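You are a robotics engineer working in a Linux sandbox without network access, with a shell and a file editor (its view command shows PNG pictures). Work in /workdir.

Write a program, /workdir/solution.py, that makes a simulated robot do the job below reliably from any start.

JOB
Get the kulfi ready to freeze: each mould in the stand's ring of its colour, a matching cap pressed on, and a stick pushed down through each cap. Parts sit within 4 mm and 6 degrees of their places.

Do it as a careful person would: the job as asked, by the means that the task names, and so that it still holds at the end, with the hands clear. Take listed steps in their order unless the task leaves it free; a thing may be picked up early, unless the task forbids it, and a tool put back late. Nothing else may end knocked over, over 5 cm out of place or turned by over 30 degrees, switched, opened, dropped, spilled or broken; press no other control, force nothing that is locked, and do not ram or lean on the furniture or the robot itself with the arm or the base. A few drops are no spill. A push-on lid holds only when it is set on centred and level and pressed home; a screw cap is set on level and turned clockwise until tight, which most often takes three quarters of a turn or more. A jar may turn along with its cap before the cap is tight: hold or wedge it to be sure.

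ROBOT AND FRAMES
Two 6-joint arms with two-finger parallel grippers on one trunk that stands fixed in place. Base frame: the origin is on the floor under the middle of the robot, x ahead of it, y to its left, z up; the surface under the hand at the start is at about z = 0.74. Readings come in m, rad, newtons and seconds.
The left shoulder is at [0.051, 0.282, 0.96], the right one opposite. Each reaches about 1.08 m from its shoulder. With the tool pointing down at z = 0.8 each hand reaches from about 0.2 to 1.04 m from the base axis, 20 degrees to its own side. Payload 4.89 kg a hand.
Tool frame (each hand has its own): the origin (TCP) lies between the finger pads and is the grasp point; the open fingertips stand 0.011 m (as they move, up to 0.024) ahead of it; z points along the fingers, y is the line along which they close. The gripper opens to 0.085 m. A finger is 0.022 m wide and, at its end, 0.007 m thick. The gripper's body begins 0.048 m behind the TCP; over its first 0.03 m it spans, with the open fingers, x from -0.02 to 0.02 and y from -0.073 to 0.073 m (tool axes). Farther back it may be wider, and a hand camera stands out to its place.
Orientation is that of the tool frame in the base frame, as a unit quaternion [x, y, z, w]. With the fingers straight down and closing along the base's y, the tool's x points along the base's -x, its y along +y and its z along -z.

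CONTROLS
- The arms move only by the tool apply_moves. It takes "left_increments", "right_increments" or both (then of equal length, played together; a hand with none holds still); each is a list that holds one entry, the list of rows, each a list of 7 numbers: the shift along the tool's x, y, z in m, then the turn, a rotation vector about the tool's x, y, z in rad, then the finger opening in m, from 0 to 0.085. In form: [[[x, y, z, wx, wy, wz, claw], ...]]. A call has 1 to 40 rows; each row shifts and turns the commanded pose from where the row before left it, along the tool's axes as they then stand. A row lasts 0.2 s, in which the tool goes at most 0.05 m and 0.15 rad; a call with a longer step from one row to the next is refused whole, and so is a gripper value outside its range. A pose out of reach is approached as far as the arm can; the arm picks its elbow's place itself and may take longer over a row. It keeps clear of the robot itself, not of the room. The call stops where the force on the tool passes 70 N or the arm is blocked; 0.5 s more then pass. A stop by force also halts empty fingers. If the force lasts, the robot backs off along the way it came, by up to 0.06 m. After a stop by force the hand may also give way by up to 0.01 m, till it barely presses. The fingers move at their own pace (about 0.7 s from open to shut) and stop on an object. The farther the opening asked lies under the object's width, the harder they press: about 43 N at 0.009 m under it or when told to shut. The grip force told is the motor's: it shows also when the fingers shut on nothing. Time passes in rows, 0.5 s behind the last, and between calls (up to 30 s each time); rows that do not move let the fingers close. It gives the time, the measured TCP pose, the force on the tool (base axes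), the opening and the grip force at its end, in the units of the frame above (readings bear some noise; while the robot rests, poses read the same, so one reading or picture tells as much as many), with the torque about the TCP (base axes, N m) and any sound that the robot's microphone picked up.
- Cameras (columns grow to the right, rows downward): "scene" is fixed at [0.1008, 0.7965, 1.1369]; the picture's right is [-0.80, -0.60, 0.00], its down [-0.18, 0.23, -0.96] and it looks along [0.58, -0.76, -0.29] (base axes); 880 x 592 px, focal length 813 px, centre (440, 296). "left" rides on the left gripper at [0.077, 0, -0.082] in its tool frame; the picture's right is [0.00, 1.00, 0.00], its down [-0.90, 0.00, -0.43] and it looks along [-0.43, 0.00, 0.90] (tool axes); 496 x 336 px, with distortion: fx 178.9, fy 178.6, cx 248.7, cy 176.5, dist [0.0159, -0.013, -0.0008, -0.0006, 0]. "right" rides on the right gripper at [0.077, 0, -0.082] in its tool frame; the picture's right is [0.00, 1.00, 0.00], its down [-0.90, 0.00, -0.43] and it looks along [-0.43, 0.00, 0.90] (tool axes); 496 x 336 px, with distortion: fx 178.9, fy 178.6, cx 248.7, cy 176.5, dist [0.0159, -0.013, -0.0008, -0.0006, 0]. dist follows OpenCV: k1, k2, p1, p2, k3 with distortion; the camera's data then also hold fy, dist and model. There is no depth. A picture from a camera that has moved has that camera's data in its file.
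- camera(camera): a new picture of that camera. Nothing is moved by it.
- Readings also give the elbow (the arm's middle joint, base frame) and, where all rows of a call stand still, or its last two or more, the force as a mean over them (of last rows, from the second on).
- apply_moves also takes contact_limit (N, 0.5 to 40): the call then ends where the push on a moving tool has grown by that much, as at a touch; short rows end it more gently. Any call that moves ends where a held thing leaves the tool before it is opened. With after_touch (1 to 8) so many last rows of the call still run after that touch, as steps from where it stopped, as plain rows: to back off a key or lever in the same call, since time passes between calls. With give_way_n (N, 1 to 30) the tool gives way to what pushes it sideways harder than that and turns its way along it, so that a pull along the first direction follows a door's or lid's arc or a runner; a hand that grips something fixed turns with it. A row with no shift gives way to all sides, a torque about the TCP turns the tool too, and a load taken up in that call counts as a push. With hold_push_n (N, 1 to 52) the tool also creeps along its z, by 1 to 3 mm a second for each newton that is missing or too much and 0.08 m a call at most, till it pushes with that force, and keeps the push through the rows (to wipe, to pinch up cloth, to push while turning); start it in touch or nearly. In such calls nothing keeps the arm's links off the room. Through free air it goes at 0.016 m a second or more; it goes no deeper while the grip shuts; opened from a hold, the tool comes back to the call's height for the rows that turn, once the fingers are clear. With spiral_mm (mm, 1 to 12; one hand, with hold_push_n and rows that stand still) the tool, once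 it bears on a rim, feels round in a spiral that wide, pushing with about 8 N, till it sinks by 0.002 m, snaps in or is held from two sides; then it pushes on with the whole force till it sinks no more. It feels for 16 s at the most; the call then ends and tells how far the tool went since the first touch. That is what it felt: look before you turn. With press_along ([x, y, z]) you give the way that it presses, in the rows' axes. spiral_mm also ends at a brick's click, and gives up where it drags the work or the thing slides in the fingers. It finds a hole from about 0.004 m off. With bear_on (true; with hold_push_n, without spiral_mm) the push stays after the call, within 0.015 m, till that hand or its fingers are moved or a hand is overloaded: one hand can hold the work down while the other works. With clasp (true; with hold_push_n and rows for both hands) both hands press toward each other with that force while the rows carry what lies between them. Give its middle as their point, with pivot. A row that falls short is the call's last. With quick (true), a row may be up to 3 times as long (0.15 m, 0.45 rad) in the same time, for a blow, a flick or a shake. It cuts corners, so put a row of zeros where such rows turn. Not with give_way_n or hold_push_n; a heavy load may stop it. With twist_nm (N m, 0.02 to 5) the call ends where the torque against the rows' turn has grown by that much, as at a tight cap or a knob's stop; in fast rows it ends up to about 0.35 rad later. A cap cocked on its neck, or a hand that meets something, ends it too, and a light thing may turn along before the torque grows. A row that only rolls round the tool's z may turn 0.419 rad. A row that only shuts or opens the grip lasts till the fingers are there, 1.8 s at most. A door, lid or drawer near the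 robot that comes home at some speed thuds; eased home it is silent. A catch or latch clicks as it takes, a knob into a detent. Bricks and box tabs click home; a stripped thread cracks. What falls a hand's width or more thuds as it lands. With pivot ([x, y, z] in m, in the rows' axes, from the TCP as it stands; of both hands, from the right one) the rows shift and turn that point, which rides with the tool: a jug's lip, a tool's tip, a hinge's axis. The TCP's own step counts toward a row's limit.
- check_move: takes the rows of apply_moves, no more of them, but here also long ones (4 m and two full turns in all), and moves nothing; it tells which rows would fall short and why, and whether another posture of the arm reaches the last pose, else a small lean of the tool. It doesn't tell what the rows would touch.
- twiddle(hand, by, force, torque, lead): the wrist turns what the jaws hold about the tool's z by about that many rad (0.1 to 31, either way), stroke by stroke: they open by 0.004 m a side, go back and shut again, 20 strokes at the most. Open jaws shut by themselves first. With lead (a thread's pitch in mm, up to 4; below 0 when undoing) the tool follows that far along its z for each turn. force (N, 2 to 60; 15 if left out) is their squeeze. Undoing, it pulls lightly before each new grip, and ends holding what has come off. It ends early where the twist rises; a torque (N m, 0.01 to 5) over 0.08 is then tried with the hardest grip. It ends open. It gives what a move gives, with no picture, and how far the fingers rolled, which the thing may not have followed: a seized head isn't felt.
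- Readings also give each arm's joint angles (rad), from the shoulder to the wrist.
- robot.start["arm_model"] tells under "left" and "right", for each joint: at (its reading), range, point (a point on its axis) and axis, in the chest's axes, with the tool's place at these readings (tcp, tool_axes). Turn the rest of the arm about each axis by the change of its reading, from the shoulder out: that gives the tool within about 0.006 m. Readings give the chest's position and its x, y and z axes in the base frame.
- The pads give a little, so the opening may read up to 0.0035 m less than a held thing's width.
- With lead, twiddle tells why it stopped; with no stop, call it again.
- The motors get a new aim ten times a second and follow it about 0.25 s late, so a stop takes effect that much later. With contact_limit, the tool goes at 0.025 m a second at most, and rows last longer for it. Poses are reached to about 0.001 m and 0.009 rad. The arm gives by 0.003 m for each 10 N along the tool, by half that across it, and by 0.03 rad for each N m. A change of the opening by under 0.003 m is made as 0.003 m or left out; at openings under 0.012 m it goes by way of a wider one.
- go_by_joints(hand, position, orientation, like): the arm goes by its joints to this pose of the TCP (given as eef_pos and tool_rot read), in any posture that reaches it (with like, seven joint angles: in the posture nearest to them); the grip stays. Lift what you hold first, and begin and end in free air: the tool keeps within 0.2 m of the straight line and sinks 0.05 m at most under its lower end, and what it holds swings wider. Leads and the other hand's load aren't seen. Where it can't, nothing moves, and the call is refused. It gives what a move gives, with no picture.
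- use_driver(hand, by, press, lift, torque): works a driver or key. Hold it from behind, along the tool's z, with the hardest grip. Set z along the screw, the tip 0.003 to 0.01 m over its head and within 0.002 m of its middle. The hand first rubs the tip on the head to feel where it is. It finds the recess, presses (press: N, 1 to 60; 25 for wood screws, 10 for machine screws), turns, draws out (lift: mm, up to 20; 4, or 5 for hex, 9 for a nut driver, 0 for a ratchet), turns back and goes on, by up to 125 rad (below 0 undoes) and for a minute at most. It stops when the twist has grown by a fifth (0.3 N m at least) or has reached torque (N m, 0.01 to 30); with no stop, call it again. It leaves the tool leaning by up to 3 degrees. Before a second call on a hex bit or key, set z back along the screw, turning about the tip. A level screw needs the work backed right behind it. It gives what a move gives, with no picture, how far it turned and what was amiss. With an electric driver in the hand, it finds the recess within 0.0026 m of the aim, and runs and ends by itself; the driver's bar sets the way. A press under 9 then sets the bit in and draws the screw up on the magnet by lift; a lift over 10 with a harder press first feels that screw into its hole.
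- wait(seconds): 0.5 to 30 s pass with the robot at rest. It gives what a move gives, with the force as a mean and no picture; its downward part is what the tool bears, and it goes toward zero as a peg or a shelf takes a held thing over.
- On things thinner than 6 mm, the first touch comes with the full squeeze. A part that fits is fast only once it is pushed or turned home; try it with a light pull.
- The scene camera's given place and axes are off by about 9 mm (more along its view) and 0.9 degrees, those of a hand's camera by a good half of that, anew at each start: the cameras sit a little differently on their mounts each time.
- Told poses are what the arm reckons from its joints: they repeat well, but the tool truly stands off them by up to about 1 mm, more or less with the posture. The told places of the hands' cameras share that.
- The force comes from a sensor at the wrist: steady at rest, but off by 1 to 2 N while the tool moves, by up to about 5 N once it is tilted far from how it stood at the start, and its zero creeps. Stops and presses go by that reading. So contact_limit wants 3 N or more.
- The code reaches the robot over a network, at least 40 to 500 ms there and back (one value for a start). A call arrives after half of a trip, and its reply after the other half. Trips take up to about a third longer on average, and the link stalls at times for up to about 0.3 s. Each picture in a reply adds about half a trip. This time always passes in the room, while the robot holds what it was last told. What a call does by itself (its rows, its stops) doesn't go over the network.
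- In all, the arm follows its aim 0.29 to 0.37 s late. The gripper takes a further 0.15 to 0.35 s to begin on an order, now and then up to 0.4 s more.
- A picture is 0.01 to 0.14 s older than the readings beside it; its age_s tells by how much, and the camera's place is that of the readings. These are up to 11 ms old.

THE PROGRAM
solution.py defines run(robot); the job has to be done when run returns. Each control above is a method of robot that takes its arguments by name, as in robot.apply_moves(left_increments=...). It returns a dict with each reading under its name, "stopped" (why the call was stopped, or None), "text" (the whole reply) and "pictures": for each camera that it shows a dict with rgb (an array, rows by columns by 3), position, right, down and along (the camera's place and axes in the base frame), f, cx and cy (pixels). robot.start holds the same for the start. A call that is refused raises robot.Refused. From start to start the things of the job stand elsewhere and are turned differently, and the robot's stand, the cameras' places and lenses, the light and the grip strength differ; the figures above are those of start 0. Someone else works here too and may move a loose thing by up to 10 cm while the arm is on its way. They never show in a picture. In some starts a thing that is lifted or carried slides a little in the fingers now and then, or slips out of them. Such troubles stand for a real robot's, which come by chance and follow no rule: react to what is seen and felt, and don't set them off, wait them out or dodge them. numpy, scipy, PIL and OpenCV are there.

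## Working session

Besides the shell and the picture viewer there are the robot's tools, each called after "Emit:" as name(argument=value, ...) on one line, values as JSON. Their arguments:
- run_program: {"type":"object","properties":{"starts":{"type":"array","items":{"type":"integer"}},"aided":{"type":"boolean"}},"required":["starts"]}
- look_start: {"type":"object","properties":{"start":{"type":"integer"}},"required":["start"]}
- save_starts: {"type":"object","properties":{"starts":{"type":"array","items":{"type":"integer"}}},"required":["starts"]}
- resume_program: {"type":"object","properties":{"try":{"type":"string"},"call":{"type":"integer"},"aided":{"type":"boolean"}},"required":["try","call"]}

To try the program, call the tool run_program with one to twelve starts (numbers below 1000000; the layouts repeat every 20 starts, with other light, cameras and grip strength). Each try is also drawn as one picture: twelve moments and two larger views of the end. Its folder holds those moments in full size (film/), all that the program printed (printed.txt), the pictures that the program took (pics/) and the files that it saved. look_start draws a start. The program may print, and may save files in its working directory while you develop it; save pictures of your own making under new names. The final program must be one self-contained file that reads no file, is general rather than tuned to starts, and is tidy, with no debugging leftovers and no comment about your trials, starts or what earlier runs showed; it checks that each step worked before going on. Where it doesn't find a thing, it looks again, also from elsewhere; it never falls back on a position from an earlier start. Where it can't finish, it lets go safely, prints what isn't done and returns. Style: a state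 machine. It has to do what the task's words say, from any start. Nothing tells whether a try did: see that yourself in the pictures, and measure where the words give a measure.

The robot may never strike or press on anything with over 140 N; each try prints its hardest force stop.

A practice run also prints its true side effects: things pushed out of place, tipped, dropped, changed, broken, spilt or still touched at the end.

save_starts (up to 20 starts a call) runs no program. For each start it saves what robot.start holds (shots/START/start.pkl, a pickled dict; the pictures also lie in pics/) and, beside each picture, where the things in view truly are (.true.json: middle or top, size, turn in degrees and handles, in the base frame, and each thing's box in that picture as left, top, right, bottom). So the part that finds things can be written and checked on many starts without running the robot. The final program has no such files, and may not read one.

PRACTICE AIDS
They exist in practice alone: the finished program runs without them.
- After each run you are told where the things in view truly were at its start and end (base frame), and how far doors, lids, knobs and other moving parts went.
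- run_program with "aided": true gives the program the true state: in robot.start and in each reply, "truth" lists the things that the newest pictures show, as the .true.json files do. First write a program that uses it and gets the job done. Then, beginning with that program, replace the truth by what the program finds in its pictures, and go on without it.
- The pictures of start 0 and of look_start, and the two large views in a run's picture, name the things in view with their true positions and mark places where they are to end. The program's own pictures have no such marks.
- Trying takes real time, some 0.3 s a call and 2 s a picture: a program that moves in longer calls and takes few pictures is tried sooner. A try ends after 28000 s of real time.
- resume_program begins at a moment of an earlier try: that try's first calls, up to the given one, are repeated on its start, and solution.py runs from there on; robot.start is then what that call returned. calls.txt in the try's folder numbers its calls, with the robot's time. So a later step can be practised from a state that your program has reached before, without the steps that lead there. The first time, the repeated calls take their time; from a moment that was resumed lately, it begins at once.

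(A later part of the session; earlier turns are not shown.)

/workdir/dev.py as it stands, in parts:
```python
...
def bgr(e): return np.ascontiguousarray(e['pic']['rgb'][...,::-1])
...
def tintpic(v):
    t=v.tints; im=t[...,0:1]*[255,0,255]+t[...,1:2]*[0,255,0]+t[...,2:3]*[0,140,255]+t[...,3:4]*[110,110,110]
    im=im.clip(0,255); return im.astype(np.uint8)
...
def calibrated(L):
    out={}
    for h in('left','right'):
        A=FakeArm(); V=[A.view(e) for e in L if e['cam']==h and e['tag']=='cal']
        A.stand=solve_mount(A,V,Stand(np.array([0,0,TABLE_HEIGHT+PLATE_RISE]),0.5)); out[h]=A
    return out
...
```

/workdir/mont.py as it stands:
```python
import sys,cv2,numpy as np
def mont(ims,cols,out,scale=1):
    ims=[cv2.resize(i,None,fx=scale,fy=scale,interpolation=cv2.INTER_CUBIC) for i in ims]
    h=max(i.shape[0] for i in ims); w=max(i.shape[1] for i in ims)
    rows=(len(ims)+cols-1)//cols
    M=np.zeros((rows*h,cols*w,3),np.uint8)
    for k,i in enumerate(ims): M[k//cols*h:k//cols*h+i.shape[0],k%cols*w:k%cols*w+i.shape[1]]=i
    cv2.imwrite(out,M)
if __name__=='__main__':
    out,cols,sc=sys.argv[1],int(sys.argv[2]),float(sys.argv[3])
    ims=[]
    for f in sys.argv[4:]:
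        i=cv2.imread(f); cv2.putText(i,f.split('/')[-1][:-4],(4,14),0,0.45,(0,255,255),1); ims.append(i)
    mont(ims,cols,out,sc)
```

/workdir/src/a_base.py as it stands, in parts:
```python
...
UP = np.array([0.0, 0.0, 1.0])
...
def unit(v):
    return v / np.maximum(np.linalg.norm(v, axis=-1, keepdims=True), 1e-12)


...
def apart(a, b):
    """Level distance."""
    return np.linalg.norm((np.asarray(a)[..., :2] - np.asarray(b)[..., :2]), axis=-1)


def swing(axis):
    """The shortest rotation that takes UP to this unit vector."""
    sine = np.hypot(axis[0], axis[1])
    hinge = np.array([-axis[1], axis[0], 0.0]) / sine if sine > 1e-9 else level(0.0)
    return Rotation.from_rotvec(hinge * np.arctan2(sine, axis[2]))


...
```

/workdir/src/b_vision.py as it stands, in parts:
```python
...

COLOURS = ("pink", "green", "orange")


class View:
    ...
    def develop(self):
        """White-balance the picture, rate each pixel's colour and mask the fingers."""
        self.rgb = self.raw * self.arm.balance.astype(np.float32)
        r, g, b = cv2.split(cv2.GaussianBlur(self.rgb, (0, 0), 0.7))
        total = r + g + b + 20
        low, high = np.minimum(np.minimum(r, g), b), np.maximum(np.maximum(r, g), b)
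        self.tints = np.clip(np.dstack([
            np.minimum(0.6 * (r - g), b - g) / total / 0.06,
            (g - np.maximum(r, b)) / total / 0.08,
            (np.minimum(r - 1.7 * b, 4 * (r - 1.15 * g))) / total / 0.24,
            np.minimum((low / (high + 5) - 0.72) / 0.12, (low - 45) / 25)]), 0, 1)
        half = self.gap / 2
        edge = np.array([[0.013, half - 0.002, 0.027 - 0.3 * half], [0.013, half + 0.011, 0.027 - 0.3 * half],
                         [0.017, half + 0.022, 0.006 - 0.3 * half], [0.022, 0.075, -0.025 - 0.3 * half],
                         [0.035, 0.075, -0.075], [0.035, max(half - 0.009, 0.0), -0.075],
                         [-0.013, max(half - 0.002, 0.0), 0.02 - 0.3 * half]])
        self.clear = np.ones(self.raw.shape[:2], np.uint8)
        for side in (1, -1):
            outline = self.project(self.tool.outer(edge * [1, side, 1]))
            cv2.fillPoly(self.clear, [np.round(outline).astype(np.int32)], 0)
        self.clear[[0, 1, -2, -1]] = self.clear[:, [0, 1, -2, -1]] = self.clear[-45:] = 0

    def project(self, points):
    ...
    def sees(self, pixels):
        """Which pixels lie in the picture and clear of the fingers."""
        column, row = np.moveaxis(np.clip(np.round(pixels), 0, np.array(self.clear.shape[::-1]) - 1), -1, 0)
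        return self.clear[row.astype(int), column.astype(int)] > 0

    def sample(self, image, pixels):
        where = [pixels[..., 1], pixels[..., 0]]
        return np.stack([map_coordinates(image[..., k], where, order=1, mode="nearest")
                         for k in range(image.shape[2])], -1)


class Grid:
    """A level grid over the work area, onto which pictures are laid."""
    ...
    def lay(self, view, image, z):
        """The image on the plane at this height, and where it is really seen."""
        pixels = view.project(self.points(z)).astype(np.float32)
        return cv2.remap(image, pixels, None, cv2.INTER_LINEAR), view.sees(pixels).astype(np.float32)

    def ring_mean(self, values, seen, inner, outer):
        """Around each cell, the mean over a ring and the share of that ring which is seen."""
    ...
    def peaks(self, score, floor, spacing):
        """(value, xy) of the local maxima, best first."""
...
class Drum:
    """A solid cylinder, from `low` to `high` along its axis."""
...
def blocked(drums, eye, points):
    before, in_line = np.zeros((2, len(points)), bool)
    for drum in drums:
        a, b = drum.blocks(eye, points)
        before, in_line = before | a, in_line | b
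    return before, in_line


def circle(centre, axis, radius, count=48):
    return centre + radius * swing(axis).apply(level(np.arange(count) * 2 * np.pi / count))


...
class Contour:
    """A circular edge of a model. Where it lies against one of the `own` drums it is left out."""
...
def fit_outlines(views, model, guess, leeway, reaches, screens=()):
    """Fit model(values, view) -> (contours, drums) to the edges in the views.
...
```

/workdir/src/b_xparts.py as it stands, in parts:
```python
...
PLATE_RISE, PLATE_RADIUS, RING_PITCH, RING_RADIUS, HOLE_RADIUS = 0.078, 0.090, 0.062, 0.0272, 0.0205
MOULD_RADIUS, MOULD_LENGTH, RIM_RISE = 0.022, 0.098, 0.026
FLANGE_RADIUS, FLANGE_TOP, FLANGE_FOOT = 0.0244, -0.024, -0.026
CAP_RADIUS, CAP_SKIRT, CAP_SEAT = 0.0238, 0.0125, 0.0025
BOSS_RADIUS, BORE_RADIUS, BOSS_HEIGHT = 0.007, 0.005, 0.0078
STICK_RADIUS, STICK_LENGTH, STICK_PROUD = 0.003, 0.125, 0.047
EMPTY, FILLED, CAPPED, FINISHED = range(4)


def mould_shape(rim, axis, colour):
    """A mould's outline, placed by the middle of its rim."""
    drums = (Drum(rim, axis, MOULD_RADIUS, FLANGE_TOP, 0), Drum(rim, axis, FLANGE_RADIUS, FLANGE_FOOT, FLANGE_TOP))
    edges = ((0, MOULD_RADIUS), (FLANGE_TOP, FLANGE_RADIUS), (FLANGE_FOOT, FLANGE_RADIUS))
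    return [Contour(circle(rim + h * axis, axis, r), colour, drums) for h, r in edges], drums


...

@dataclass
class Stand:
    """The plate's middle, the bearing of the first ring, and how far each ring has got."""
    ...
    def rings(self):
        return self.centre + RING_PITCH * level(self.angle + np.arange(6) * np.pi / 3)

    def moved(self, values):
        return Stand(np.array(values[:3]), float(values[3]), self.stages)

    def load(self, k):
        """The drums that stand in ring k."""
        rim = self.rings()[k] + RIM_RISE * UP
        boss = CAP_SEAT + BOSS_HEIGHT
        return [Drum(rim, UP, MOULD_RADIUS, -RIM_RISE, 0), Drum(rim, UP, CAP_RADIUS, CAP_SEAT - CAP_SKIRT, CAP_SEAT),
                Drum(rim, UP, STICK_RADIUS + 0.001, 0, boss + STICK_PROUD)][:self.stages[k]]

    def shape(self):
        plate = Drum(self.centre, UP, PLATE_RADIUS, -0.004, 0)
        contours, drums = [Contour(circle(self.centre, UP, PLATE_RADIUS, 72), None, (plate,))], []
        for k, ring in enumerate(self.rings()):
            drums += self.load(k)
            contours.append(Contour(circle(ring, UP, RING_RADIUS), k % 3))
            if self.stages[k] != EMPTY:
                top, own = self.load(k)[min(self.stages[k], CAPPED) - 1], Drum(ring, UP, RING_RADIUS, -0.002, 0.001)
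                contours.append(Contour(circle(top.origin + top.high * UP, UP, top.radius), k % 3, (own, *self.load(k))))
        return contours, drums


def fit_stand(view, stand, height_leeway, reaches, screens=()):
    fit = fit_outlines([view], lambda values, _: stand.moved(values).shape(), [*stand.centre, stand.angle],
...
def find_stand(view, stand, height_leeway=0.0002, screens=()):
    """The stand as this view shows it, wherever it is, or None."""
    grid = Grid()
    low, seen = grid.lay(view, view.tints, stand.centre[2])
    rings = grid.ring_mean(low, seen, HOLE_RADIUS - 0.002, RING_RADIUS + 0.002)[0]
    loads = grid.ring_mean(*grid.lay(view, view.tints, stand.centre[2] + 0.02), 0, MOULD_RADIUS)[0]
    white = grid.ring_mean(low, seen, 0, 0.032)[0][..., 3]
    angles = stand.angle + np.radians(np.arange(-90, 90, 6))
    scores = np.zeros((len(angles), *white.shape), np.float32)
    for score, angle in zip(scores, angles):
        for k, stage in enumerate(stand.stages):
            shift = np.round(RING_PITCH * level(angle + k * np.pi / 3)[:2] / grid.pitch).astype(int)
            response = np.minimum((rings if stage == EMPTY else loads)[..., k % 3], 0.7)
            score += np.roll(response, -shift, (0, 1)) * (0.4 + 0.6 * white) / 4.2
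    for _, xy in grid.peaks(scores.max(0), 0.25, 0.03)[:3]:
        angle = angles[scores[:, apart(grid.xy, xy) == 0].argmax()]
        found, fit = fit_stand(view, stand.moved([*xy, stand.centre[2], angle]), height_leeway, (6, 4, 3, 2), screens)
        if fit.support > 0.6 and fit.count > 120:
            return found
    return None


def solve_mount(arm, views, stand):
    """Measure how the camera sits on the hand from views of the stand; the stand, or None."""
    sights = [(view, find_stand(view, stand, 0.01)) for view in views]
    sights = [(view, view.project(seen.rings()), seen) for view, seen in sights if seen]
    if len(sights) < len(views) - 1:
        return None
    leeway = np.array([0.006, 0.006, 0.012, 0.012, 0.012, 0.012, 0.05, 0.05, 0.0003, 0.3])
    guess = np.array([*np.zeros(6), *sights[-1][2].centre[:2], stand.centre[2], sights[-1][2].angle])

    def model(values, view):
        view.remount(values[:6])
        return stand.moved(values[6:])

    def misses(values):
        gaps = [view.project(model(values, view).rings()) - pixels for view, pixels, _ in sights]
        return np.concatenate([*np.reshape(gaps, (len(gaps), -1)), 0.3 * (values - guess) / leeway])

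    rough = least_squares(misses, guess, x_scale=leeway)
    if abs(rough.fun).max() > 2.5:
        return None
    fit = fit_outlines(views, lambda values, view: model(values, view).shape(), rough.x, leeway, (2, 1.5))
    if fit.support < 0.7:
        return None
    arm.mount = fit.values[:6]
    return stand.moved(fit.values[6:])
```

```bash
cd /workdir; python3 - <<'E'
s=open('src/b_vision.py').read()
a=s.index("        self.tints = np.clip"); b=s.index("        half = self.gap / 2")
s=s[:a]+"""        vivid = np.maximum(((r - g) / self.rgb.mean() - 0.42) / 0.2, ((r - b) / (r + 12) - 0.56) / 0.14)
        self.tints = np.clip(np.dstack([
            np.minimum(0.6 * (r - g), b - g) / total / 0.06,
            (g - np.maximum(r, b)) / total / 0.08,
            np.minimum(vivid, np.minimum(g - b, r - 1.2 * g) / total / 0.03),
            np.minimum((low / (high + 5) - 0.72) / 0.12, (low - 45) / 25),
            (g - b) / self.rgb.mean()]), 0, 1)
"""+s[b:]
s=s.replace('''COLOURS = ("pink", "green", "orange")
''','''COLOURS = ("pink", "green", "orange")
WHITE, WOOD = 3, 4
''')
s=s.replace("[0.017, half + 0.022, 0.006 - 0.3 * half], [0.022, 0.075, -0.025 - 0.3 * half],\n                         [0.035, 0.075, -0.075],","[0.015, half + 0.02, 0.005 - 0.3 * half], [0.018, 0.056 + 0.45 * half, -0.035 - 0.3 * half],\n                         [0.018, 0.075, -0.075],")
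open('src/b_vision.py','w').write(s)
s=open('src/b_xparts.py').read()
a=s.index("def mould_shape"); b=s.index("@dataclass\nclass Stand")
s=s[:a]+s[b:]
a=s.index("            if self.stages[k] != EMPTY:"); b=s.index("        return contours, drums\n\n\ndef fit_stand")
s=s[:a]+s[b:]
s=s.replace("[0][..., 3]","[0][..., WHITE]")
s=s.replace("EMPTY, FILLED, CAPPED, FINISHED = range(4)","EMPTY, FILLED, CAPPED, FINISHED = range(4)\nMOULD, CAP, STICK = range(3)\nKINDS = (\"mould\", \"cap\", \"stick\")")
s=s.replace('''    arm.mount = fit.values[:6]
    return stand.moved(fit.values[6:])
''','''    arm.mount, stand = fit.values[:6], stand.moved(fit.values[6:])
    plate = np.median([view.sample(view.raw, view.project(circle(stand.centre, UP, 0.025))) for view in views], (0, 1))
    arm.balance = plate.mean() / plate
    return stand
''')
s=s.replace('''    def shape(self):
        plate =''','''    def screens(self):
        """The drums by which the stand hides what lies around it."""
        return [Drum(self.centre, UP, PLATE_RADIUS, -PLATE_RISE, 0)] + [d for k in range(6) for d in self.load(k)]

    def seated(self, kind, k):
        """A part as it sits when it is home in ring k."""
        rise = RIM_RISE + (0, CAP_SEAT, CAP_SEAT + BOSS_HEIGHT + STICK_PROUD)[kind]
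        return Part(kind, WOOD if kind == STICK else k % 3, self.rings()[k] + rise * UP, UP)

    def shape(self):
        plate =''')
s+='''

# ------------------------------------------------------------------ the loose parts

@dataclass(frozen=True)
class Part:
    """A part, placed by its head: a mould's rim, a cap's top face, a stick's upper end."""
    kind: int
    colour: int
    head: np.ndarray
    axis: np.ndarray

    @property
    def name(self):
        return "stick" if self.kind == STICK else f"{COLOURS[self.colour]} {KINDS[self.kind]}"

    @property
    def length(self):
        return (MOULD_LENGTH, CAP_SKIRT, STICK_LENGTH)[self.kind]

    @property
    def foot(self):
        return self.head - self.length * self.axis

    @property
    def tilt(self):
        return np.arccos(np.clip(self.axis[2], -1, 1))

    def placed(self, head, axis):
        return Part(self.kind, self.colour, head, axis)

    def drums(self):
        sizes = {MOULD: [(MOULD_RADIUS, FLANGE_TOP, 0), (FLANGE_RADIUS, FLANGE_FOOT, FLANGE_TOP)],
                 CAP: [(CAP_RADIUS, -CAP_SKIRT, 0), (BOSS_RADIUS, 0, BOSS_HEIGHT)],
                 STICK: [(STICK_RADIUS, -STICK_LENGTH, 0)]}[self.kind]
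        return [Drum(self.head, self.axis, *size) for size in sizes]

    def shape(self, view):
        drums = self.drums()

        def rim(height, radius, count=48):
            return circle(self.head + height * self.axis, self.axis, radius, count)

        if self.kind == MOULD:
            edges = ((0, MOULD_RADIUS - 0.0005), (FLANGE_TOP, FLANGE_RADIUS), (FLANGE_FOOT, FLANGE_RADIUS))
            own = [Drum(self.head, self.axis, MOULD_RADIUS - 0.0005, FLANGE_TOP, 0), drums[1]]
            return [Contour(rim(*edge), self.colour, own) for edge in edges], own
        if self.kind == CAP:
            contours = [Contour(rim(height, CAP_RADIUS), self.colour, drums) for height in (0, -CAP_SKIRT)]
            return contours + [Contour(rim(BOSS_HEIGHT, BORE_RADIUS, 24))], drums
        side = STICK_RADIUS * unit(np.cross(self.axis, self.head - view.place))
        line = np.linspace(self.head, self.foot, 30)
        contours = [Contour(rim(height, STICK_RADIUS, 20), WOOD, drums) for height in (0, -STICK_LENGTH)]
        return contours + [Contour(np.concatenate([line + side, line[::-1] - side]), WOOD)], drums


def fit_part(views, part, shift, tilt, reaches, screens=()):
    """The part fitted to the views; it may lie about `shift` (x, y, z) and `tilt` from the guess."""
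    frame = swing(part.axis)

    def placed(values):
        return part.placed(values[:3], frame.apply(unit(np.array([*values[3:], 1.0]))))

    fit = fit_outlines(views, lambda values, view: placed(values).shape(view), [*part.head, 0, 0],
                       np.array([*shift, tilt, tilt]), reaches, screens)
    return placed(fit.values), fit


def unscreened(view, grid, z, screens):
    points = grid.points(z)
    return ~blocked(screens, view.place, points.reshape(-1, 3))[0].reshape(points.shape[:2])


def spot_discs(views, kind, stand, grid):
    """Rough places of loose moulds or caps, best first."""
    head = stand.table + (PLATE_RISE + RIM_RISE, 0.019)[kind]
    total, weight = 0.0, 0.0
    for view in views:
        tints, seen = grid.lay(view, view.tints[..., :3], head - 0.006)
        seen *= unscreened(view, grid, head - 0.006, stand.screens())
        inside, share = grid.ring_mean(tints, seen, 0, 0.02)
        total += (inside - 0.7 * grid.ring_mean(tints, seen, 0.034, 0.042)[0]) * share[..., None] ** 2
        weight += share[..., None] ** 2
    score = total / np.maximum(weight, 0.8) * (apart(grid.xy, stand.centre) > PLATE_RADIUS)[..., None]
    found = [(value, Part(kind, colour, np.array([*xy, head]), UP))
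             for colour in range(3) for value, xy in grid.peaks(score[..., colour], 0.3, 0.04)]
    return [part for _, part in sorted(found, key=lambda entry: -entry[0])]


def spot_sticks(views, stand, grid):
    """Rough places of the sticks that stand in their holder, best first."""
    head = stand.table + 0.008 + STICK_LENGTH
    total, weight = 0.0, 0.0
    for view in views:
        wood = view.tints[..., WOOD]
        side = 0.0065 * unit(np.cross(UP, grid.points(0) - view.place))
        ridges, shown = [], []
        for drop in (-0.016, -0.008, *np.arange(0.002, 0.07, 0.009)):
            pixels = [view.project(grid.points(head - drop) + k * side).astype(np.float32) for k in (-1, 0, 1)]
            left, middle, right = (cv2.remap(wood, p, None, cv2.INTER_LINEAR) for p in pixels)
            ridges.append(np.clip((middle - np.maximum(left, right)) / 0.12, -0.3, 1))
            shown.append(view.sees(pixels[1]))
        steep = np.clip(apart(grid.xy, view.place) / (view.place[2] - head) / 0.3, 0, 1) * np.all(shown, 0)
        total += steep * (np.mean(ridges[2:], 0) - 0.4 * np.mean(ridges[:2], 0).clip(0))
        weight += steep
    score = total / np.maximum(weight, min(len(views), 2)) * (apart(grid.xy, stand.centre) > PLATE_RADIUS)
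    return [Part(STICK, WOOD, np.array([*xy, head]), UP) for _, xy in grid.peaks(score, 0.25, 0.02)], score
'''
open('src/b_xparts.py','w').write(s)
E
cat > t4.py <<'E'
from dev import *
import time
ims=[]
for s in sys.argv[1:]:
    L=load(s); C=calibrated(L); st=C['left'].stand
    V=[C[e['cam']].view(e) for e in L if e['tag'][:3]=='sur']; T=sum((v.e['truth'] for v in V),[])
    def err(p):
        c=np.array([t['centre'] for t in T if t['name'].endswith('kulfi '+KINDS[p.kind])]); d=c[np.argmin(apart(c,p.head))]-p.head
        return (d[:2]*1000).round(1)
    for kind,W in((MOULD,V[:4]),(CAP,V[4:])):
        t=time.time(); P=spot_discs(W,kind,st,Grid()); print(s,time.time()-t)
        for p in P:
            q,f=fit_part(W,p,(.005,.005,.005),.2 if kind else .01,(4,3,2,1.5),st.screens())
            print('  ',p.name,p.head[:2],q.head,round(np.degrees(q.tilt)),round(f.support,2),f.count,err(q))
    t=time.time(); g=Grid(pitch=.002); P,sc=spot_sticks(V[4:],st,g); print(time.time()-t)
    for p in P: print('  ',p.head,round(sc[apart(g.xy,p.head)==0][0],2),err(p))
    ims.append(cv2.cvtColor((sc.clip(0,1)*255).astype(np.uint8),8)); ims.append(tintpic(V[1])); ims.append((V[6].tints[...,[4]*3]*255).astype(np.uint8))
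mont(ims,3,'pics/a.png',.8)
E
python3 t4.py 105 111 116
```

```text
105 0.2995727062225342
   orange mould [ 0.613 -0.003] [ 0.6153 -0.0002  0.8403] 0 0.14 156 [ 30.7 315.2]
   green mould [ 0.673 -0.06 ] [ 0.6774 -0.0585  0.8431] 0 0.13 138 [-31.4 373.5]
   pink mould [ 0.691 -0.147] [ 0.6947 -0.1456  0.8425] 0 0.13 134 [-48.7 460.6]
   green mould [0.631 0.459] [0.6337 0.4646 0.8421] 0 0.66 305 [0.3 0.4]
   green mould [0.64  0.387] [0.6396 0.39   0.8416] 0 0.71 307 [ 0.4 -0. ]
   pink mould [0.712 0.465] [0.7178 0.4711 0.8424] 0 0.78 280 [ 1.2 -0.1]
   pink mould [0.913 0.039] [0.9115 0.031  0.8389] 0 0.23 181 [-181.5  290. ]
   orange mould [0.715 0.393] [0.724  0.3968 0.8411] 0 0.7 284 [ 1.  -0.8]
   pink mould [0.643 0.315] [0.6452 0.3155 0.8419] 0 0.62 297 [ 0.8 -0.5]
   orange mould [0.721 0.321] [0.7301 0.3222 0.8411] 0 0.72 284 [-0.1 -1.2]
   orange mould [0.682 0.042] [0.6842 0.044  0.8423] 0 0.12 192 [-38.2 271. ]
   pink mould [0.913 0.15 ] [0.8984 0.1566 0.845 ] 0 0.18 199 [-168.4  164.4]
   green mould [ 0.775 -0.09 ] [ 0.7763 -0.0842  0.8388] 0 0.1 156 [-46.3 405.2]
   pink mould [0.736 0.045] [0.7325 0.0459 0.8372] 0 0.15 208 [ -2.5 275.1]
   green mould [0.871 0.024] [0.8665 0.0189 0.8372] 0 0.12 187 [-136.5  302.1]
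   green mould [0.871 0.069] [0.8649 0.071  0.8364] 0 0.09 227 [-134.9  250. ]
   green mould [0.865 0.123] [0.8641 0.1192 0.8469] 0 0.15 218 [-134.1  201.8]
   green mould [0.907 0.183] [0.906  0.1866 0.8364] 0 0.16 189 [-176.   134.4]
   orange mould [0.907 0.012] [0.9002 0.015  0.841 ] 0 0.19 167 [-170.2  306. ]
   pink mould [0.853 0.159] [0.8448 0.1587 0.8409] 0 0.18 217 [-114.8  162.3]
105 0.31708598136901855
   green cap [ 0.706 -0.141] [ 0.7074 -0.1406  0.759 ] 5 0.91 311 [ 10.6 132.6]
   orange cap [ 0.625 -0.063] [ 0.627  -0.0626  0.76  ] 3 0.82 311 [91.  54.6]
   pink cap [ 0.73  -0.252] [ 0.7297 -0.2512  0.7586] 1 0.81 312 [107.3  78.2]
   orange cap [ 0.718 -0.012] [ 0.7184 -0.0076  0.7575] 13 0.86 311 [-0.4 -0.4]
   pink cap [0.79  0.003] [ 0.7918 -0.0013  0.7569] 10 0.71 311 [0.2 0.3]
   pink cap [0.754 0.567] [0.7548 0.5667 0.758 ] 8 0.49 90 [  37.2 -567.7]
   green cap [0.652 0.468] [0.6512 0.4671 0.7577] 17 0.41 95 [  66.8 -475.1]
   green cap [ 0.841 -0.168] [ 0.8426 -0.1722  0.7587] 34 0.42 237 [-5.6 -0.8]
   orange cap [0.766 0.387] [0.7674 0.3882 0.7622] 14 0.3 168 [  24.6 -389.2]
   pink cap [0.664 0.378] [0.667  0.3788 0.7611] 18 0.29 154 [  51.  -386.8]
   orange cap [0.76 0.48] [0.7597 0.4802 0.7611] 17 0.24 156 [  32.3 -481.2]
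   green cap [0.661 0.528] [0.6619 0.5234 0.7535] 6 0.33 72 [  56.1 -531.4]
   pink cap [ 0.916 -0.003] [ 0.9208 -0.0023  0.7596] 18 0.42 233 [-128.8    1.3]
   pink cap [1.024 0.036] [1.0229 0.0374 0.7592] 16 0.3 220 [-230.9  -38.4]
   pink cap [0.676 0.423] [0.6756 0.4236 0.7591] 6 0.19 154 [  42.4 -431.6]
   green cap [0.964 0.054] [0.9679 0.047  0.7608] 4 0.28 232 [-175.9  -48. ]
   orange cap [0.784 0.534] [0.7875 0.5347 0.7611] 10 0.37 147 [   4.5 -535.7]
   pink cap [1.024 0.177] [1.0235 0.1765 0.7568] 25 0.28 221 [-231.5 -177.5]
   green cap [ 0.964 -0.027] [ 0.9646 -0.0352  0.7625] 21 0.24 283 [-172.6   34.2]
   pink cap [0.949 0.168] [0.9477 0.1715 0.7695] 17 0.36 233 [-155.7 -172.5]
   orange cap [0.916 0.036] [0.9223 0.0378 0.7576] 18 0.43 234 [-130.3  -38.8]
   pink cap [0.778 0.603] [0.7729 0.6036 0.7563] 11 0.26 50 [  19.1 -604.6]
   green cap [1.03  0.288] [1.027  0.289  0.7546] 13 0.27 140 [-235. -290.]
   orange cap [0.793 0.432] [0.797  0.4284 0.7572] 10 0.29 156 [  -5.  -429.4]
   green cap [0.964 0.135] [0.9642 0.141  0.7637] 21 0.25 221 [-172.2 -142. ]
   green cap [1.015 0.213] [1.0171 0.2162 0.7622] 25 0.35 219 [-225.1 -217.2]
   orange cap [ 1.024 -0.012] [ 1.027  -0.0162  0.7603] 8 0.24 305 [-235.    15.2]
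   pink cap [1.054 0.261] [1.0533 0.2564 0.7553] 15 0.28 191 [-261.3 -257.4]
   orange cap [0.973 0.204] [0.9683 0.2102 0.767 ] 17 0.27 223 [-176.3 -211.2]
1.9932582378387451
   [ 0.79   -0.086   0.8726] 0.57 [-0. -0.]
   [ 0.79   -0.052   0.8726] 0.54 [-0.  2.]
   [ 0.79   -0.124   0.8726] 0.44 [-0.  2.]
   [ 0.79   -0.232   0.8726] 0.35 [-0.  2.]
   [ 0.812  -0.114   0.8726] 0.27 [-22.  -8.]
   [ 0.556  -0.154   0.8726] 0.26 [234.  -4.]
111 0.3300297260284424
   green mould [ 0.64  -0.018] [ 0.6403 -0.0159  0.8437] 0 0.11 159 [ 60.7 480.9]
   green mould [0.694 0.612] [0.6948 0.6155 0.8428] 0 0.8 230 [-0.8 -0.5]
   pink mould [0.766 0.6  ] [0.7724 0.6053 0.8427] 0 0.14 244 [ 6.6 13.7]
   green mould [0.691 0.531] [0.6976 0.5402 0.8437] 0 0.84 279 [ 0.4 -0.2]
   pink mould [0.961 0.18 ] [0.9586 0.1699 0.8437] 0 0.22 187 [-172.6  299.1]
   orange mould [0.766 0.531] [0.7816 0.5434 0.8434] 0 0.72 272 [1.4 0.6]
   pink mould [0.694 0.459] [0.7007 0.4654 0.8431] 0 0.77 286 [ 0.3 -0.4]
   orange mould [0.772 0.459] [0.7849 0.4687 0.8432] 0 0.7 273 [1.1 0.3]
   pink mould [0.79  0.633] [0.7803 0.6198 0.8436] 0 0.49 227 [-1.3 -0.8]
   pink mould [0.961 0.288] [0.9607 0.282  0.8364] 0 0.3 203 [-174.7  187. ]
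   orange mould [0.961 0.144] [0.9643 0.1353 0.8388] 0 0.21 196 [-178.3  333.7]
   pink mould [ 0.709 -0.012] [ 0.7078 -0.016   0.8448] 0 0.08 182 [ -6.8 481. ]
   pink mould [0.652 0.051] [0.6544 0.0552 0.8443] 0 0.09 234 [ 46.6 409.8]
   green mould [0.916 0.258] [0.9138 0.2673 0.8389] 0 0.18 180 [-127.8  201.7]
   green mould [0.916 0.132] [0.9139 0.138  0.8384] 0 0.18 200 [-127.9  331. ]
   green mould [0.952 0.318] [0.9449 0.3181 0.8379] 0 0.21 249 [-158.9  150.9]
   orange mould [0.796 0.558] [0.7832 0.545  0.842 ] 0 0.6 271 [-0.2 -1. ]
   orange mould [0.712 0.201] [0.7163 0.1962 0.8389] 0 0.14 244 [-15.3 268.8]
   orange mould [0.634 0.186] [0.6345 0.1858 0.8434] 0 0.06 304 [ 66.5 279.2]
   orange mould [0.634 0.126] [0.6377 0.1291 0.8416] 0 0.15 286 [ 63.3 335.9]
   green mould [0.91  0.189] [0.903  0.1874 0.8422] 0 0.24 200 [-117.   281.6]
   orange mould [0.715 0.141] [0.7157 0.1435 0.8407] 0 0.1 281 [-14.7 321.5]
   green mould [0.709 0.051] [0.7086 0.0484 0.8395] 0 0.06 262 [ -7.6 416.6]
   pink mould [0.904 0.279] [0.9044 0.2734 0.8425] 0 0.22 178 [-118.4  195.6]
   green mould [0.709 0.114] [0.7114 0.1164 0.8458] 0 0.09 276 [-10.4 348.6]
   pink mould [0.649 0.114] [0.6453 0.1158 0.8459] 0 0.11 274 [ 55.7 349.2]
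   pink mould [0.712 0.051] [0.7148 0.0561 0.8479] 0 0.1 259 [-13.8 408.9]
   pink mould [0.874 0.147] [0.8765 0.145  0.8373] 0 0.13 232 [-90.5 324. ]
   orange mould [0.808 0.477] [0.8131 0.472  0.8331] 0 0.22 248 [-27.1  -3. ]
   green mould [0.7  0.57] [0.708  0.5703 0.8493] 0 0.12 264 [-10.  -30.3]
111 0.29959559440612793
   pink cap [0.679 0.009] [0.6772 0.0098 0.7603] 4 0.75 312 [-0.2  0.2]
   pink cap [ 0.757 -0.069] [ 0.7574 -0.0686  0.7597] 2 0.85 310 [-93.4 -12.4]
   green cap [ 0.664 -0.081] [ 0.6643 -0.0812  0.7603] 5 0.83 311 [-0.3  0.2]
   green cap [0.76  0.009] [0.7576 0.0101 0.7595] 5 0.92 311 [-80.6  -0.1]
   orange cap [0.661 0.108] [0.6594 0.1056 0.7613] 1 0.9 309 [ 17.6 -95.6]
   orange cap [0.766 0.126] [0.7621 0.1245 0.7613] 1 0.89 309 [-0.1  0.5]
   pink cap [0.73  0.558] [0.7273 0.5575 0.7575] 12 0.43 94 [  34.7 -432.5]
   orange cap [0.835 0.564] [0.8336 0.5655 0.7617] 17 0.32 156 [ -71.6 -440.5]
   green cap [1.024 0.261] [1.028  0.2586 0.7634] 12 0.29 114 [-266.  -133.6]
   orange cap [0.829 0.654] [0.8311 0.6531 0.7599] 7 0.3 66 [ -69.1 -528.1]
   pink cap [0.97  0.153] [0.9755 0.1512 0.7612] 14 0.27 228 [-213.5  -26.2]
   pink cap [0.751 0.606] [0.7468 0.6063 0.7579] 13 0.54 46 [  15.2 -481.3]
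   green cap [1.024 0.138] [1.0275 0.1304 0.7595] 16 0.26 225 [-265.5   -5.4]
   orange cap [0.97  0.189] [0.9743 0.1919 0.7591] 14 0.38 217 [-212.3  -66.9]
   orange cap [0.859 0.597] [0.8559 0.6001 0.7618] 12 0.35 145 [ -93.9 -475.1]
   orange cap [0.862 0.678] [0.8603 0.6766 0.7547] 13 0.32 74 [ -98.3 -551.6]
   pink cap [1.009 0.351] [1.0133 0.3454 0.7614] 10 0.35 231 [-251.3 -220.4]
   green cap [1.024 0.333] [1.0333 0.3294 0.7595] 8 0.34 170 [-271.3 -204.4]
   orange cap [0.868 0.636] [0.8752 0.6332 0.7601] 13 0.22 156 [-113.2 -508.2]
   green cap [1.018 0.219] [1.0169 0.2233 0.7631] 15 0.36 147 [-254.9  -98.3]
1.8534705638885498
   [0.838 0.098 0.873] 0.85 [2. 2.]
   [0.838 0.026 0.873] 0.48 [2. 2.]
   [ 0.842 -0.082  0.873] 0.4 [-2.  2.]
   [0.878 0.108 0.873] 0.38 [-38.  -8.]
   [0.836 0.06  0.873] 0.37 [4. 4.]
   [ 0.84  -0.046  0.873] 0.36 [-0.  2.]
   [0.674 0.222 0.873] 0.33 [ 166. -122.]
   [0.718 0.218 0.873] 0.33 [ 122. -118.]
   [0.852 0.114 0.873] 0.32 [-12. -14.]
   [0.876 0.142 0.873] 0.29 [-36. -42.]
   [ 0.868 -0.092  0.873] 0.28 [-28.  12.]
   [ 0.84  -0.01   0.873] 0.28 [-0.  2.]
116 0.2984619140625
   green mould [ 0.652 -0.165] [ 0.6493 -0.1629  0.8406] 0 0.18 97 [ 53.7 422.9]
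   orange mould [ 0.643 -0.006] [ 0.6445 -0.0022  0.84  ] 0 0.14 166 [ 58.5 262.2]
   green mould [ 0.736 -0.081] [ 0.7386 -0.0773  0.844 ] 0 0.14 147 [-35.6 337.3]
   pink mould [ 0.649 -0.099] [ 0.6488 -0.0984  0.8425] 0 0.14 133 [ 54.2 358.4]
   pink mould [ 0.715 -0.201] [ 0.7199 -0.1966  0.8397] 0 0.14 121 [-16.9 456.6]
   green mould [0.697 0.408] [0.701  0.4106 0.8421] 0 0.8 285 [-0.  -0.6]
   green mould [0.697 0.333] [0.7025 0.3359 0.8413] 0 0.8 288 [-0.5 -0.9]
   orange mould [0.775 0.261] [0.789  0.2621 0.8406] 0 0.69 239 [-1.  -1.1]
   pink mould [0.778 0.408] [0.7874 0.4117 0.8437] 0 0.47 254 [-1.4 -0.7]
   orange mould [0.775 0.336] [0.7871 0.3374 0.8415] 0 0.63 246 [-0.1 -1.4]
   orange mould [0.706 0.   ] [0.7084 0.0029 0.8405] 0 0.16 130 [ -5.4 257.1]
   pink mould [0.694 0.261] [0.7037 0.2602 0.8407] 0 0.67 288 [-0.7 -0.2]
   pink mould [0.943 0.12 ] [0.9402 0.1269 0.8393] 0 0.24 199 [-152.2  134.1]
   pink mould [0.946 0.012] [0.9431 0.0032 0.8415] 0 0.17 176 [-155.1  257.8]
   orange mould [ 0.943 -0.018] [ 0.9391 -0.022   0.8403] 0 0.19 162 [-151.1  283. ]
   green mould [ 0.901 -0.003] [ 0.8954 -0.0074  0.8374] 0 0.15 183 [-107.4  268.4]
   green mould [0.892 0.096] [0.8921 0.0929 0.8459] 0 0.14 227 [-104.1  168.1]
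   green mould [0.934 0.153] [0.9337 0.1577 0.8385] 0 0.15 196 [-145.7  103.3]
   green mould [0.898 0.045] [0.8971 0.0489 0.8462] 0 0.1 215 [-109.1  212.1]
   pink mould [0.88  0.132] [0.8743 0.1292 0.8347] 0 0.13 224 [-86.3 131.8]
116 0.3192920684814453
   pink cap [ 0.679 -0.189] [ 0.6789 -0.1899  0.7583] 3 0.7 311 [-1.9 -0.1]
   green cap [ 0.679 -0.27 ] [ 0.6793 -0.2681  0.7583] 6 0.81 311 [-2.3  0.1]
   orange cap [ 0.67  -0.069] [ 0.6692 -0.0711  0.7599] 0 0.79 311 [79.8 11.1]
   green cap [ 0.793 -0.165] [ 0.7901 -0.1646  0.7606] 6 0.72 311 [-41.1 104.6]
   orange cap [ 0.751 -0.06 ] [ 0.7503 -0.0579  0.7576] 12 0.81 309 [-1.3 -2.1]
   pink cap [ 0.766 -0.321] [ 0.7673 -0.3214  0.7556] 12 0.76 311 [-90.3  53.4]
   pink cap [0.838 0.501] [0.8371 0.5034 0.764 ] 4 0.29 155 [ -88.1 -563.4]
   green cap [0.73  0.405] [0.73   0.4075 0.7632] 15 0.27 166 [  19.  -467.5]
   green cap [0.733 0.498] [0.7344 0.4975 0.7602] 13 0.21 156 [  14.6 -557.5]
   pink cap [ 0.952 -0.033] [ 0.9564 -0.0319  0.7607] 18 0.37 242 [-207.4  -28.1]
   green cap [0.751 0.549] [0.7506 0.5454 0.7541] 11 0.36 146 [  -1.6 -605.4]
   pink cap [0.865 0.552] [0.8658 0.5503 0.7578] 9 0.21 155 [-116.8 -610.3]
   orange cap [0.835 0.408] [0.8344 0.4059 0.7624] 14 0.21 271 [ -85.4 -465.9]
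   orange cap [0.952 0.006] [0.956  0.0088 0.7603] 11 0.43 232 [-207.   -68.8]
   orange cap [0.856 0.447] [0.8547 0.4459 0.7595] 16 0.26 240 [-105.7 -505.9]
   green cap [1.006 0.021] [1.0066 0.0152 0.7591] 17 0.28 225 [-257.6  -75.2]
   green cap [0.754 0.444] [0.7502 0.4445 0.7578] 17 0.35 147 [  -1.2 -504.5]
   pink cap [0.739 0.36 ] [0.7329 0.3609 0.7612] 10 0.25 222 [  16.1 -420.9]
   pink cap [0.73  0.315] [0.7316 0.3155 0.7598] 21 0.2 251 [  17.4 -375.5]
   pink cap [0.988 0.138] [0.9855 0.1426 0.7653] 15 0.3 223 [-236.5 -202.6]
   pink cap [1.057 0.   ] [ 1.06   -0.0048  0.7634] 14 0.3 235 [-311.   -55.2]
   green cap [ 1.009 -0.063] [ 1.0058 -0.0688  0.7616] 16 0.24 297 [-256.8    8.8]
   green cap [1.003 0.102] [1.0029 0.1092 0.7641] 19 0.33 218 [-253.9 -169.2]
   green cap [1.057 0.177] [1.0569 0.1806 0.7573] 9 0.27 227 [-307.9 -240.6]
   orange cap [0.844 0.369] [0.8394 0.37   0.7576] 8 0.22 308 [ -90.4 -430. ]
   orange cap [0.838 0.312] [0.8374 0.3106 0.7634] 17 0.17 312 [ -88.4 -370.6]
   pink cap [1.057 0.138] [1.0593 0.1311 0.7598] 21 0.25 219 [-310.3 -191.1]
   orange cap [1.009 0.168] [1.011  0.1622 0.7608] 11 0.29 228 [-262.  -222.2]
1.8953971862792969
   [ 0.838  -0.1     0.8728] 0.61 [ 2. -0.]
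   [ 0.84   -0.136   0.8728] 0.39 [-0. -0.]
   [ 0.84   -0.172   0.8728] 0.38 [-0. -0.]
   [ 0.862  -0.13    0.8728] 0.26 [-22.  -6.]
   [ 0.818  -0.106   0.8728] 0.26 [22.  6.]
   [0.644  0.128  0.8728] 0.26 [ 196. -228.]
   [ 0.84   -0.208   0.8728] 0.25 [-0. -0.]
```

View /workdir/pics/a.png

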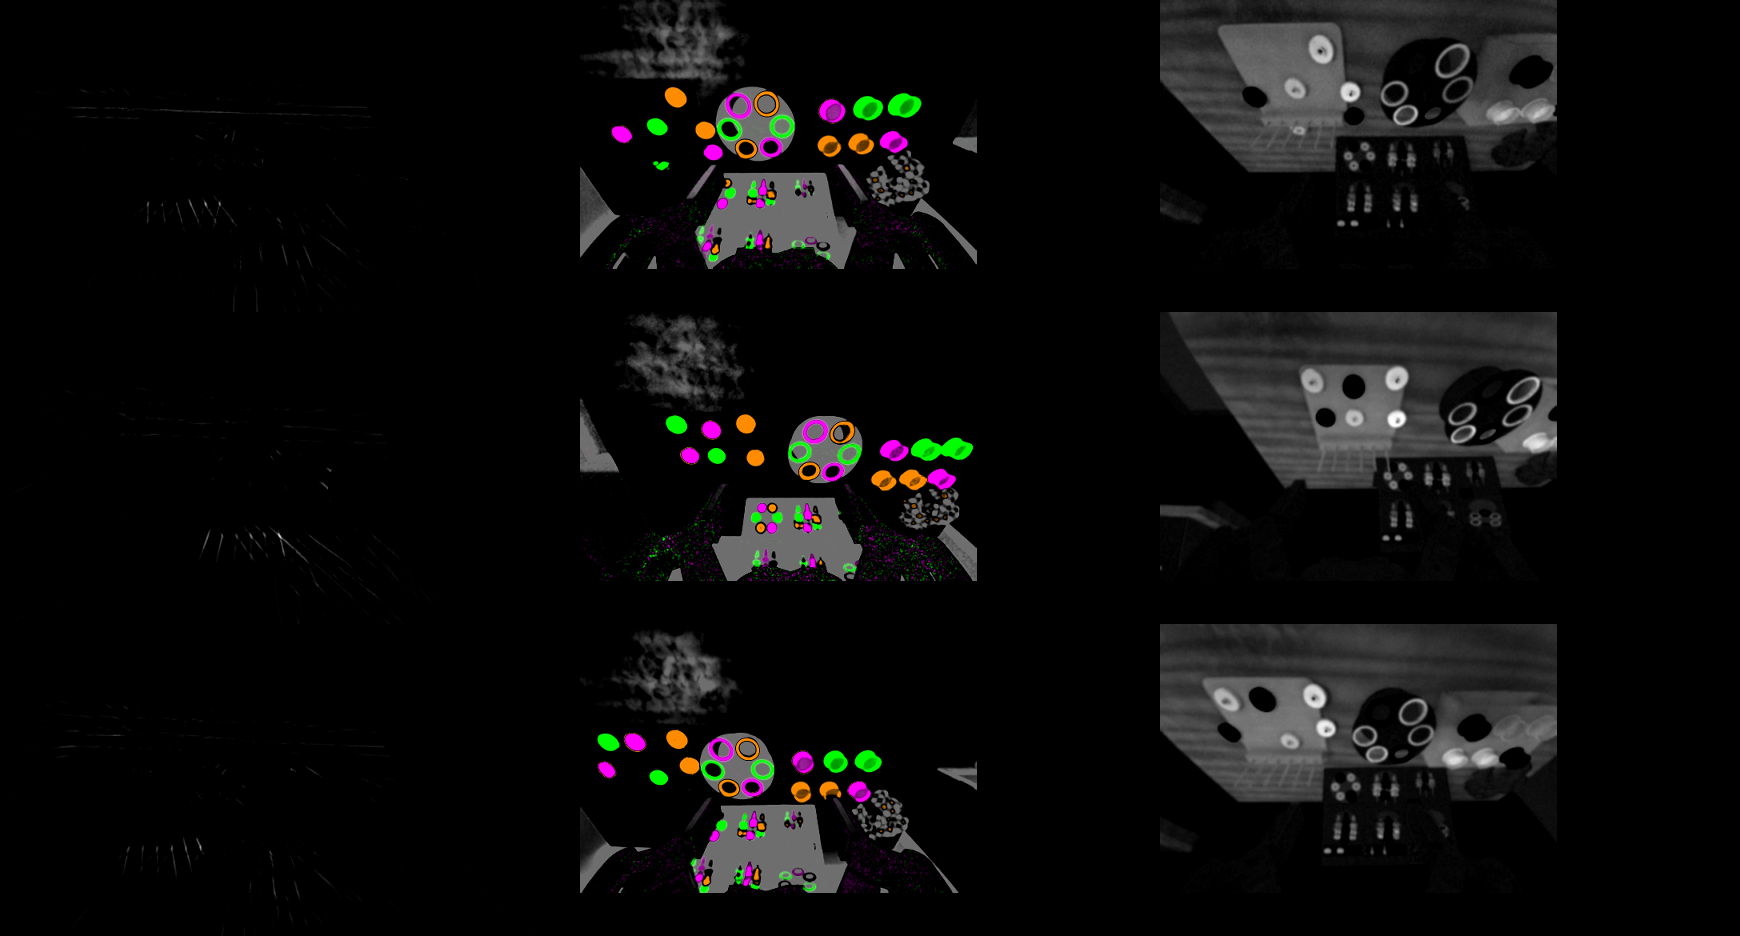

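```bash
cd /workdir; python3 - <<'E'
from dev import *
ims=[]
for s in ('105','111','116'):
    L=load(s)
    for i,(x,y) in((16,(190,130)),(17,(180,130))):
        ims.append(cv2.resize(bgr(L[i])[y:y+90,x:x+190],None,fx=3,fy=3,interpolation=cv2.INTER_CUBIC))
    ims.append(cv2.resize(bgr(L[-2])[40:175,110:395],None,fx=2,fy=2,interpolation=cv2.INTER_CUBIC))
mont(ims,3,'pics/a.png')
E
```

```text
(no output)
```

View /workdir/pics/a.png

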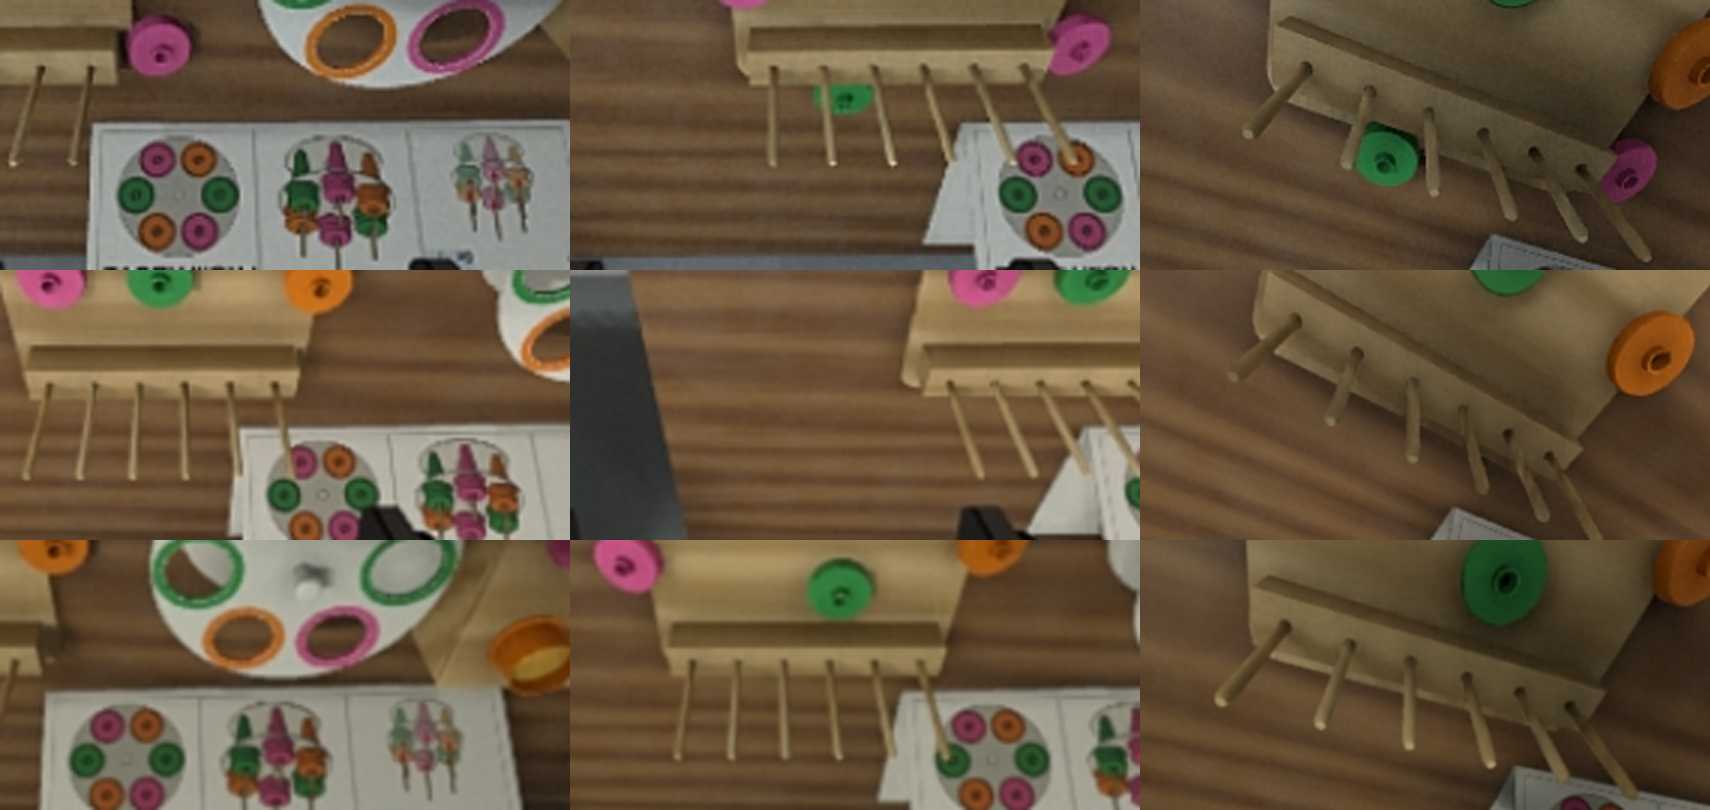

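```bash
cd /workdir; cat > t5.py <<'E'
from dev import *
D=[]
for s in sys.argv[1:]:
    L=load(s); C=calibrated(L); st=C['left'].stand
    V=[C[e['cam']].view(e) for e in L if e['tag'][:3] in('sur','sti')]; T=sum((v.e['truth'] for v in V),[])
    D.append((st,V,np.unique([t['centre'] for t in T if t['name']=='kulfi stick'],axis=0)))
def spot(views,stand,grid,chans,w=0.0065):
    head = stand.table + 0.008 + STICK_LENGTH
    total, weight = 0.0, 0.0
    for view in views:
        r,g,b=cv2.split(cv2.GaussianBlur(view.rgb,(0,0),0.6)); wood=np.dstack([c(r,g,b,view.rgb.mean()) for c in chans]*2)[...,:2].copy()
        side = w * unit(np.cross(UP, grid.points(0) - view.place))
        ridges, shown = [], []
        for drop in (-0.016, -0.008, *np.arange(0.002, 0.07, 0.009)):
            pixels = [view.project(grid.points(head - drop) + k * side).astype(np.float32) for k in (-1, 0, 1)]
            left, middle, right = (cv2.remap(wood, p, None, cv2.INTER_LINEAR) for p in pixels)
            ridges.append(np.clip((middle - np.maximum(left, right)), -0.3, 1).mean(-1))
            shown.append(view.sees(pixels[1]))
        steep = np.clip(apart(grid.xy, view.place) / (view.place[2] - head) / 0.3, 0, 1) * np.all(shown, 0)
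        total += steep * (np.mean(ridges[2:], 0) - 0.4 * np.mean(ridges[:2], 0).clip(0))
        weight += steep
    return total / np.maximum(weight, min(len(views), 2)) * (apart(grid.xy, stand.centre) > PLATE_RADIUS)
hue=lambda r,g,b,m:(2*g-r-b)/(r+g+b+20)/0.03
straw=lambda r,g,b,m:(3*g-r-2*b)/(r+g+b+20)/0.05
lin=lambda r,g,b,m:(g-0.7*b)/m/0.12
lin2=lambda r,g,b,m:(2*g-0.7*r-b)/m/0.15
for name,ch in dict(hue=[hue],straw=[straw],lin=[lin],lin2=[lin2],hl=[hue,lin]).items():
    for sel in (slice(4,8),slice(8,11)):
        out=[]
        for st,V,c in D:
            g=Grid((.55,-.45),(1.0,.5),.002); sc=spot(V[sel],st,g,ch); pk=g.peaks(sc,0.05,.02)
            tr=[sc[apart(g.xy,k)<.004].max() for k in c]; fa=[v for v,xy in pk if apart(c,xy).min()>.008]
            out.append('%.2f/%.2f'%(min(tr),max(fa)))
        print(name,sel.start,out)
E
python3 t5.py 105 111 116
```

```text
hue 4 ['0.52/0.54', '0.54/0.56', '0.50/0.62']
hue 8 ['0.13/0.42', '0.39/0.37', '0.65/0.39']
straw 4 ['0.21/0.50', '0.18/0.54', '0.09/0.54']
straw 8 ['0.05/0.53', '0.39/0.43', '0.53/0.32']
lin 4 ['0.54/0.46', '0.49/0.72', '0.51/0.65']
lin 8 ['0.08/0.41', '0.17/0.44', '0.62/0.44']
lin2 4 ['0.57/0.45', '0.29/0.75', '0.43/0.65']
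lin2 8 ['-0.00/0.42', '0.26/0.47', '0.64/0.52']
hl 4 ['0.49/0.40', '0.53/0.61', '0.49/0.52']
hl 8 ['0.08/0.42', '0.32/0.34', '0.59/0.43']
```

```bash
cd /workdir; python3 - <<'E'
s=open('t5.py').read()
s=s.replace("""        total += steep * (np.mean(ridges[2:], 0) - 0.4 * np.mean(ridges[:2], 0).clip(0))
""","""        bed=grid.ring_mean(*grid.lay(view,np.dstack([view.tints[...,WOOD]*(1-view.tints[...,:3].max(-1))]*2),stand.table+0.038),0.005,0.011)[0][...,0]
        bed=np.clip((bed-0.25)/0.15,0,1)
        total += steep * np.sqrt((bed*(np.mean(ridges[2:], 0) - 0.6 * np.mean(ridges[:2], 0).clip(0))).clip(0))
""")
s=s.replace("out.append('%.2f/%.2f'%(min(tr),max(fa)))","out.append('%.2f/%.2f'%(min(tr),max(fa))+str([(xy-c[apart(c,xy).argmin()][:2]).round(3) for v,xy in pk if v==max(fa)][0]))")
s=s.replace("straw=[straw],","").replace("lin2=[lin2],","")
open('t5.py','w').write(s)
E
python3 t5.py 105 111 116
```

```text
hue 4 ['0.67/0.39[-0.016  0.012]', '0.73/0.71[ 0.024 -0.01 ]', '0.69/0.55[0.02  0.008]']
hue 8 ['0.15/0.31[-0.082 -0.004]', '0.30/0.22[-0.078  0.01 ]', '0.45/0.34[0.02  0.014]']
lin 4 ['0.71/0.47[0.042 0.016]', '0.69/0.78[ 0.02  -0.006]', '0.68/0.65[0.03  0.006]']
lin 8 ['0.19/0.40[-0.082 -0.01 ]', '0.24/0.37[-0.066 -0.012]', '0.45/0.38[-0.092 -0.01 ]']
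hl 4 ['0.67/0.42[ 0.04  -0.018]', '0.72/0.72[ 0.022 -0.01 ]', '0.68/0.62[0.018 0.006]']
hl 8 ['0.20/0.30[-0.082 -0.008]', '0.28/0.27[-0.066 -0.012]', '0.45/0.33[0.022 0.004]']
```

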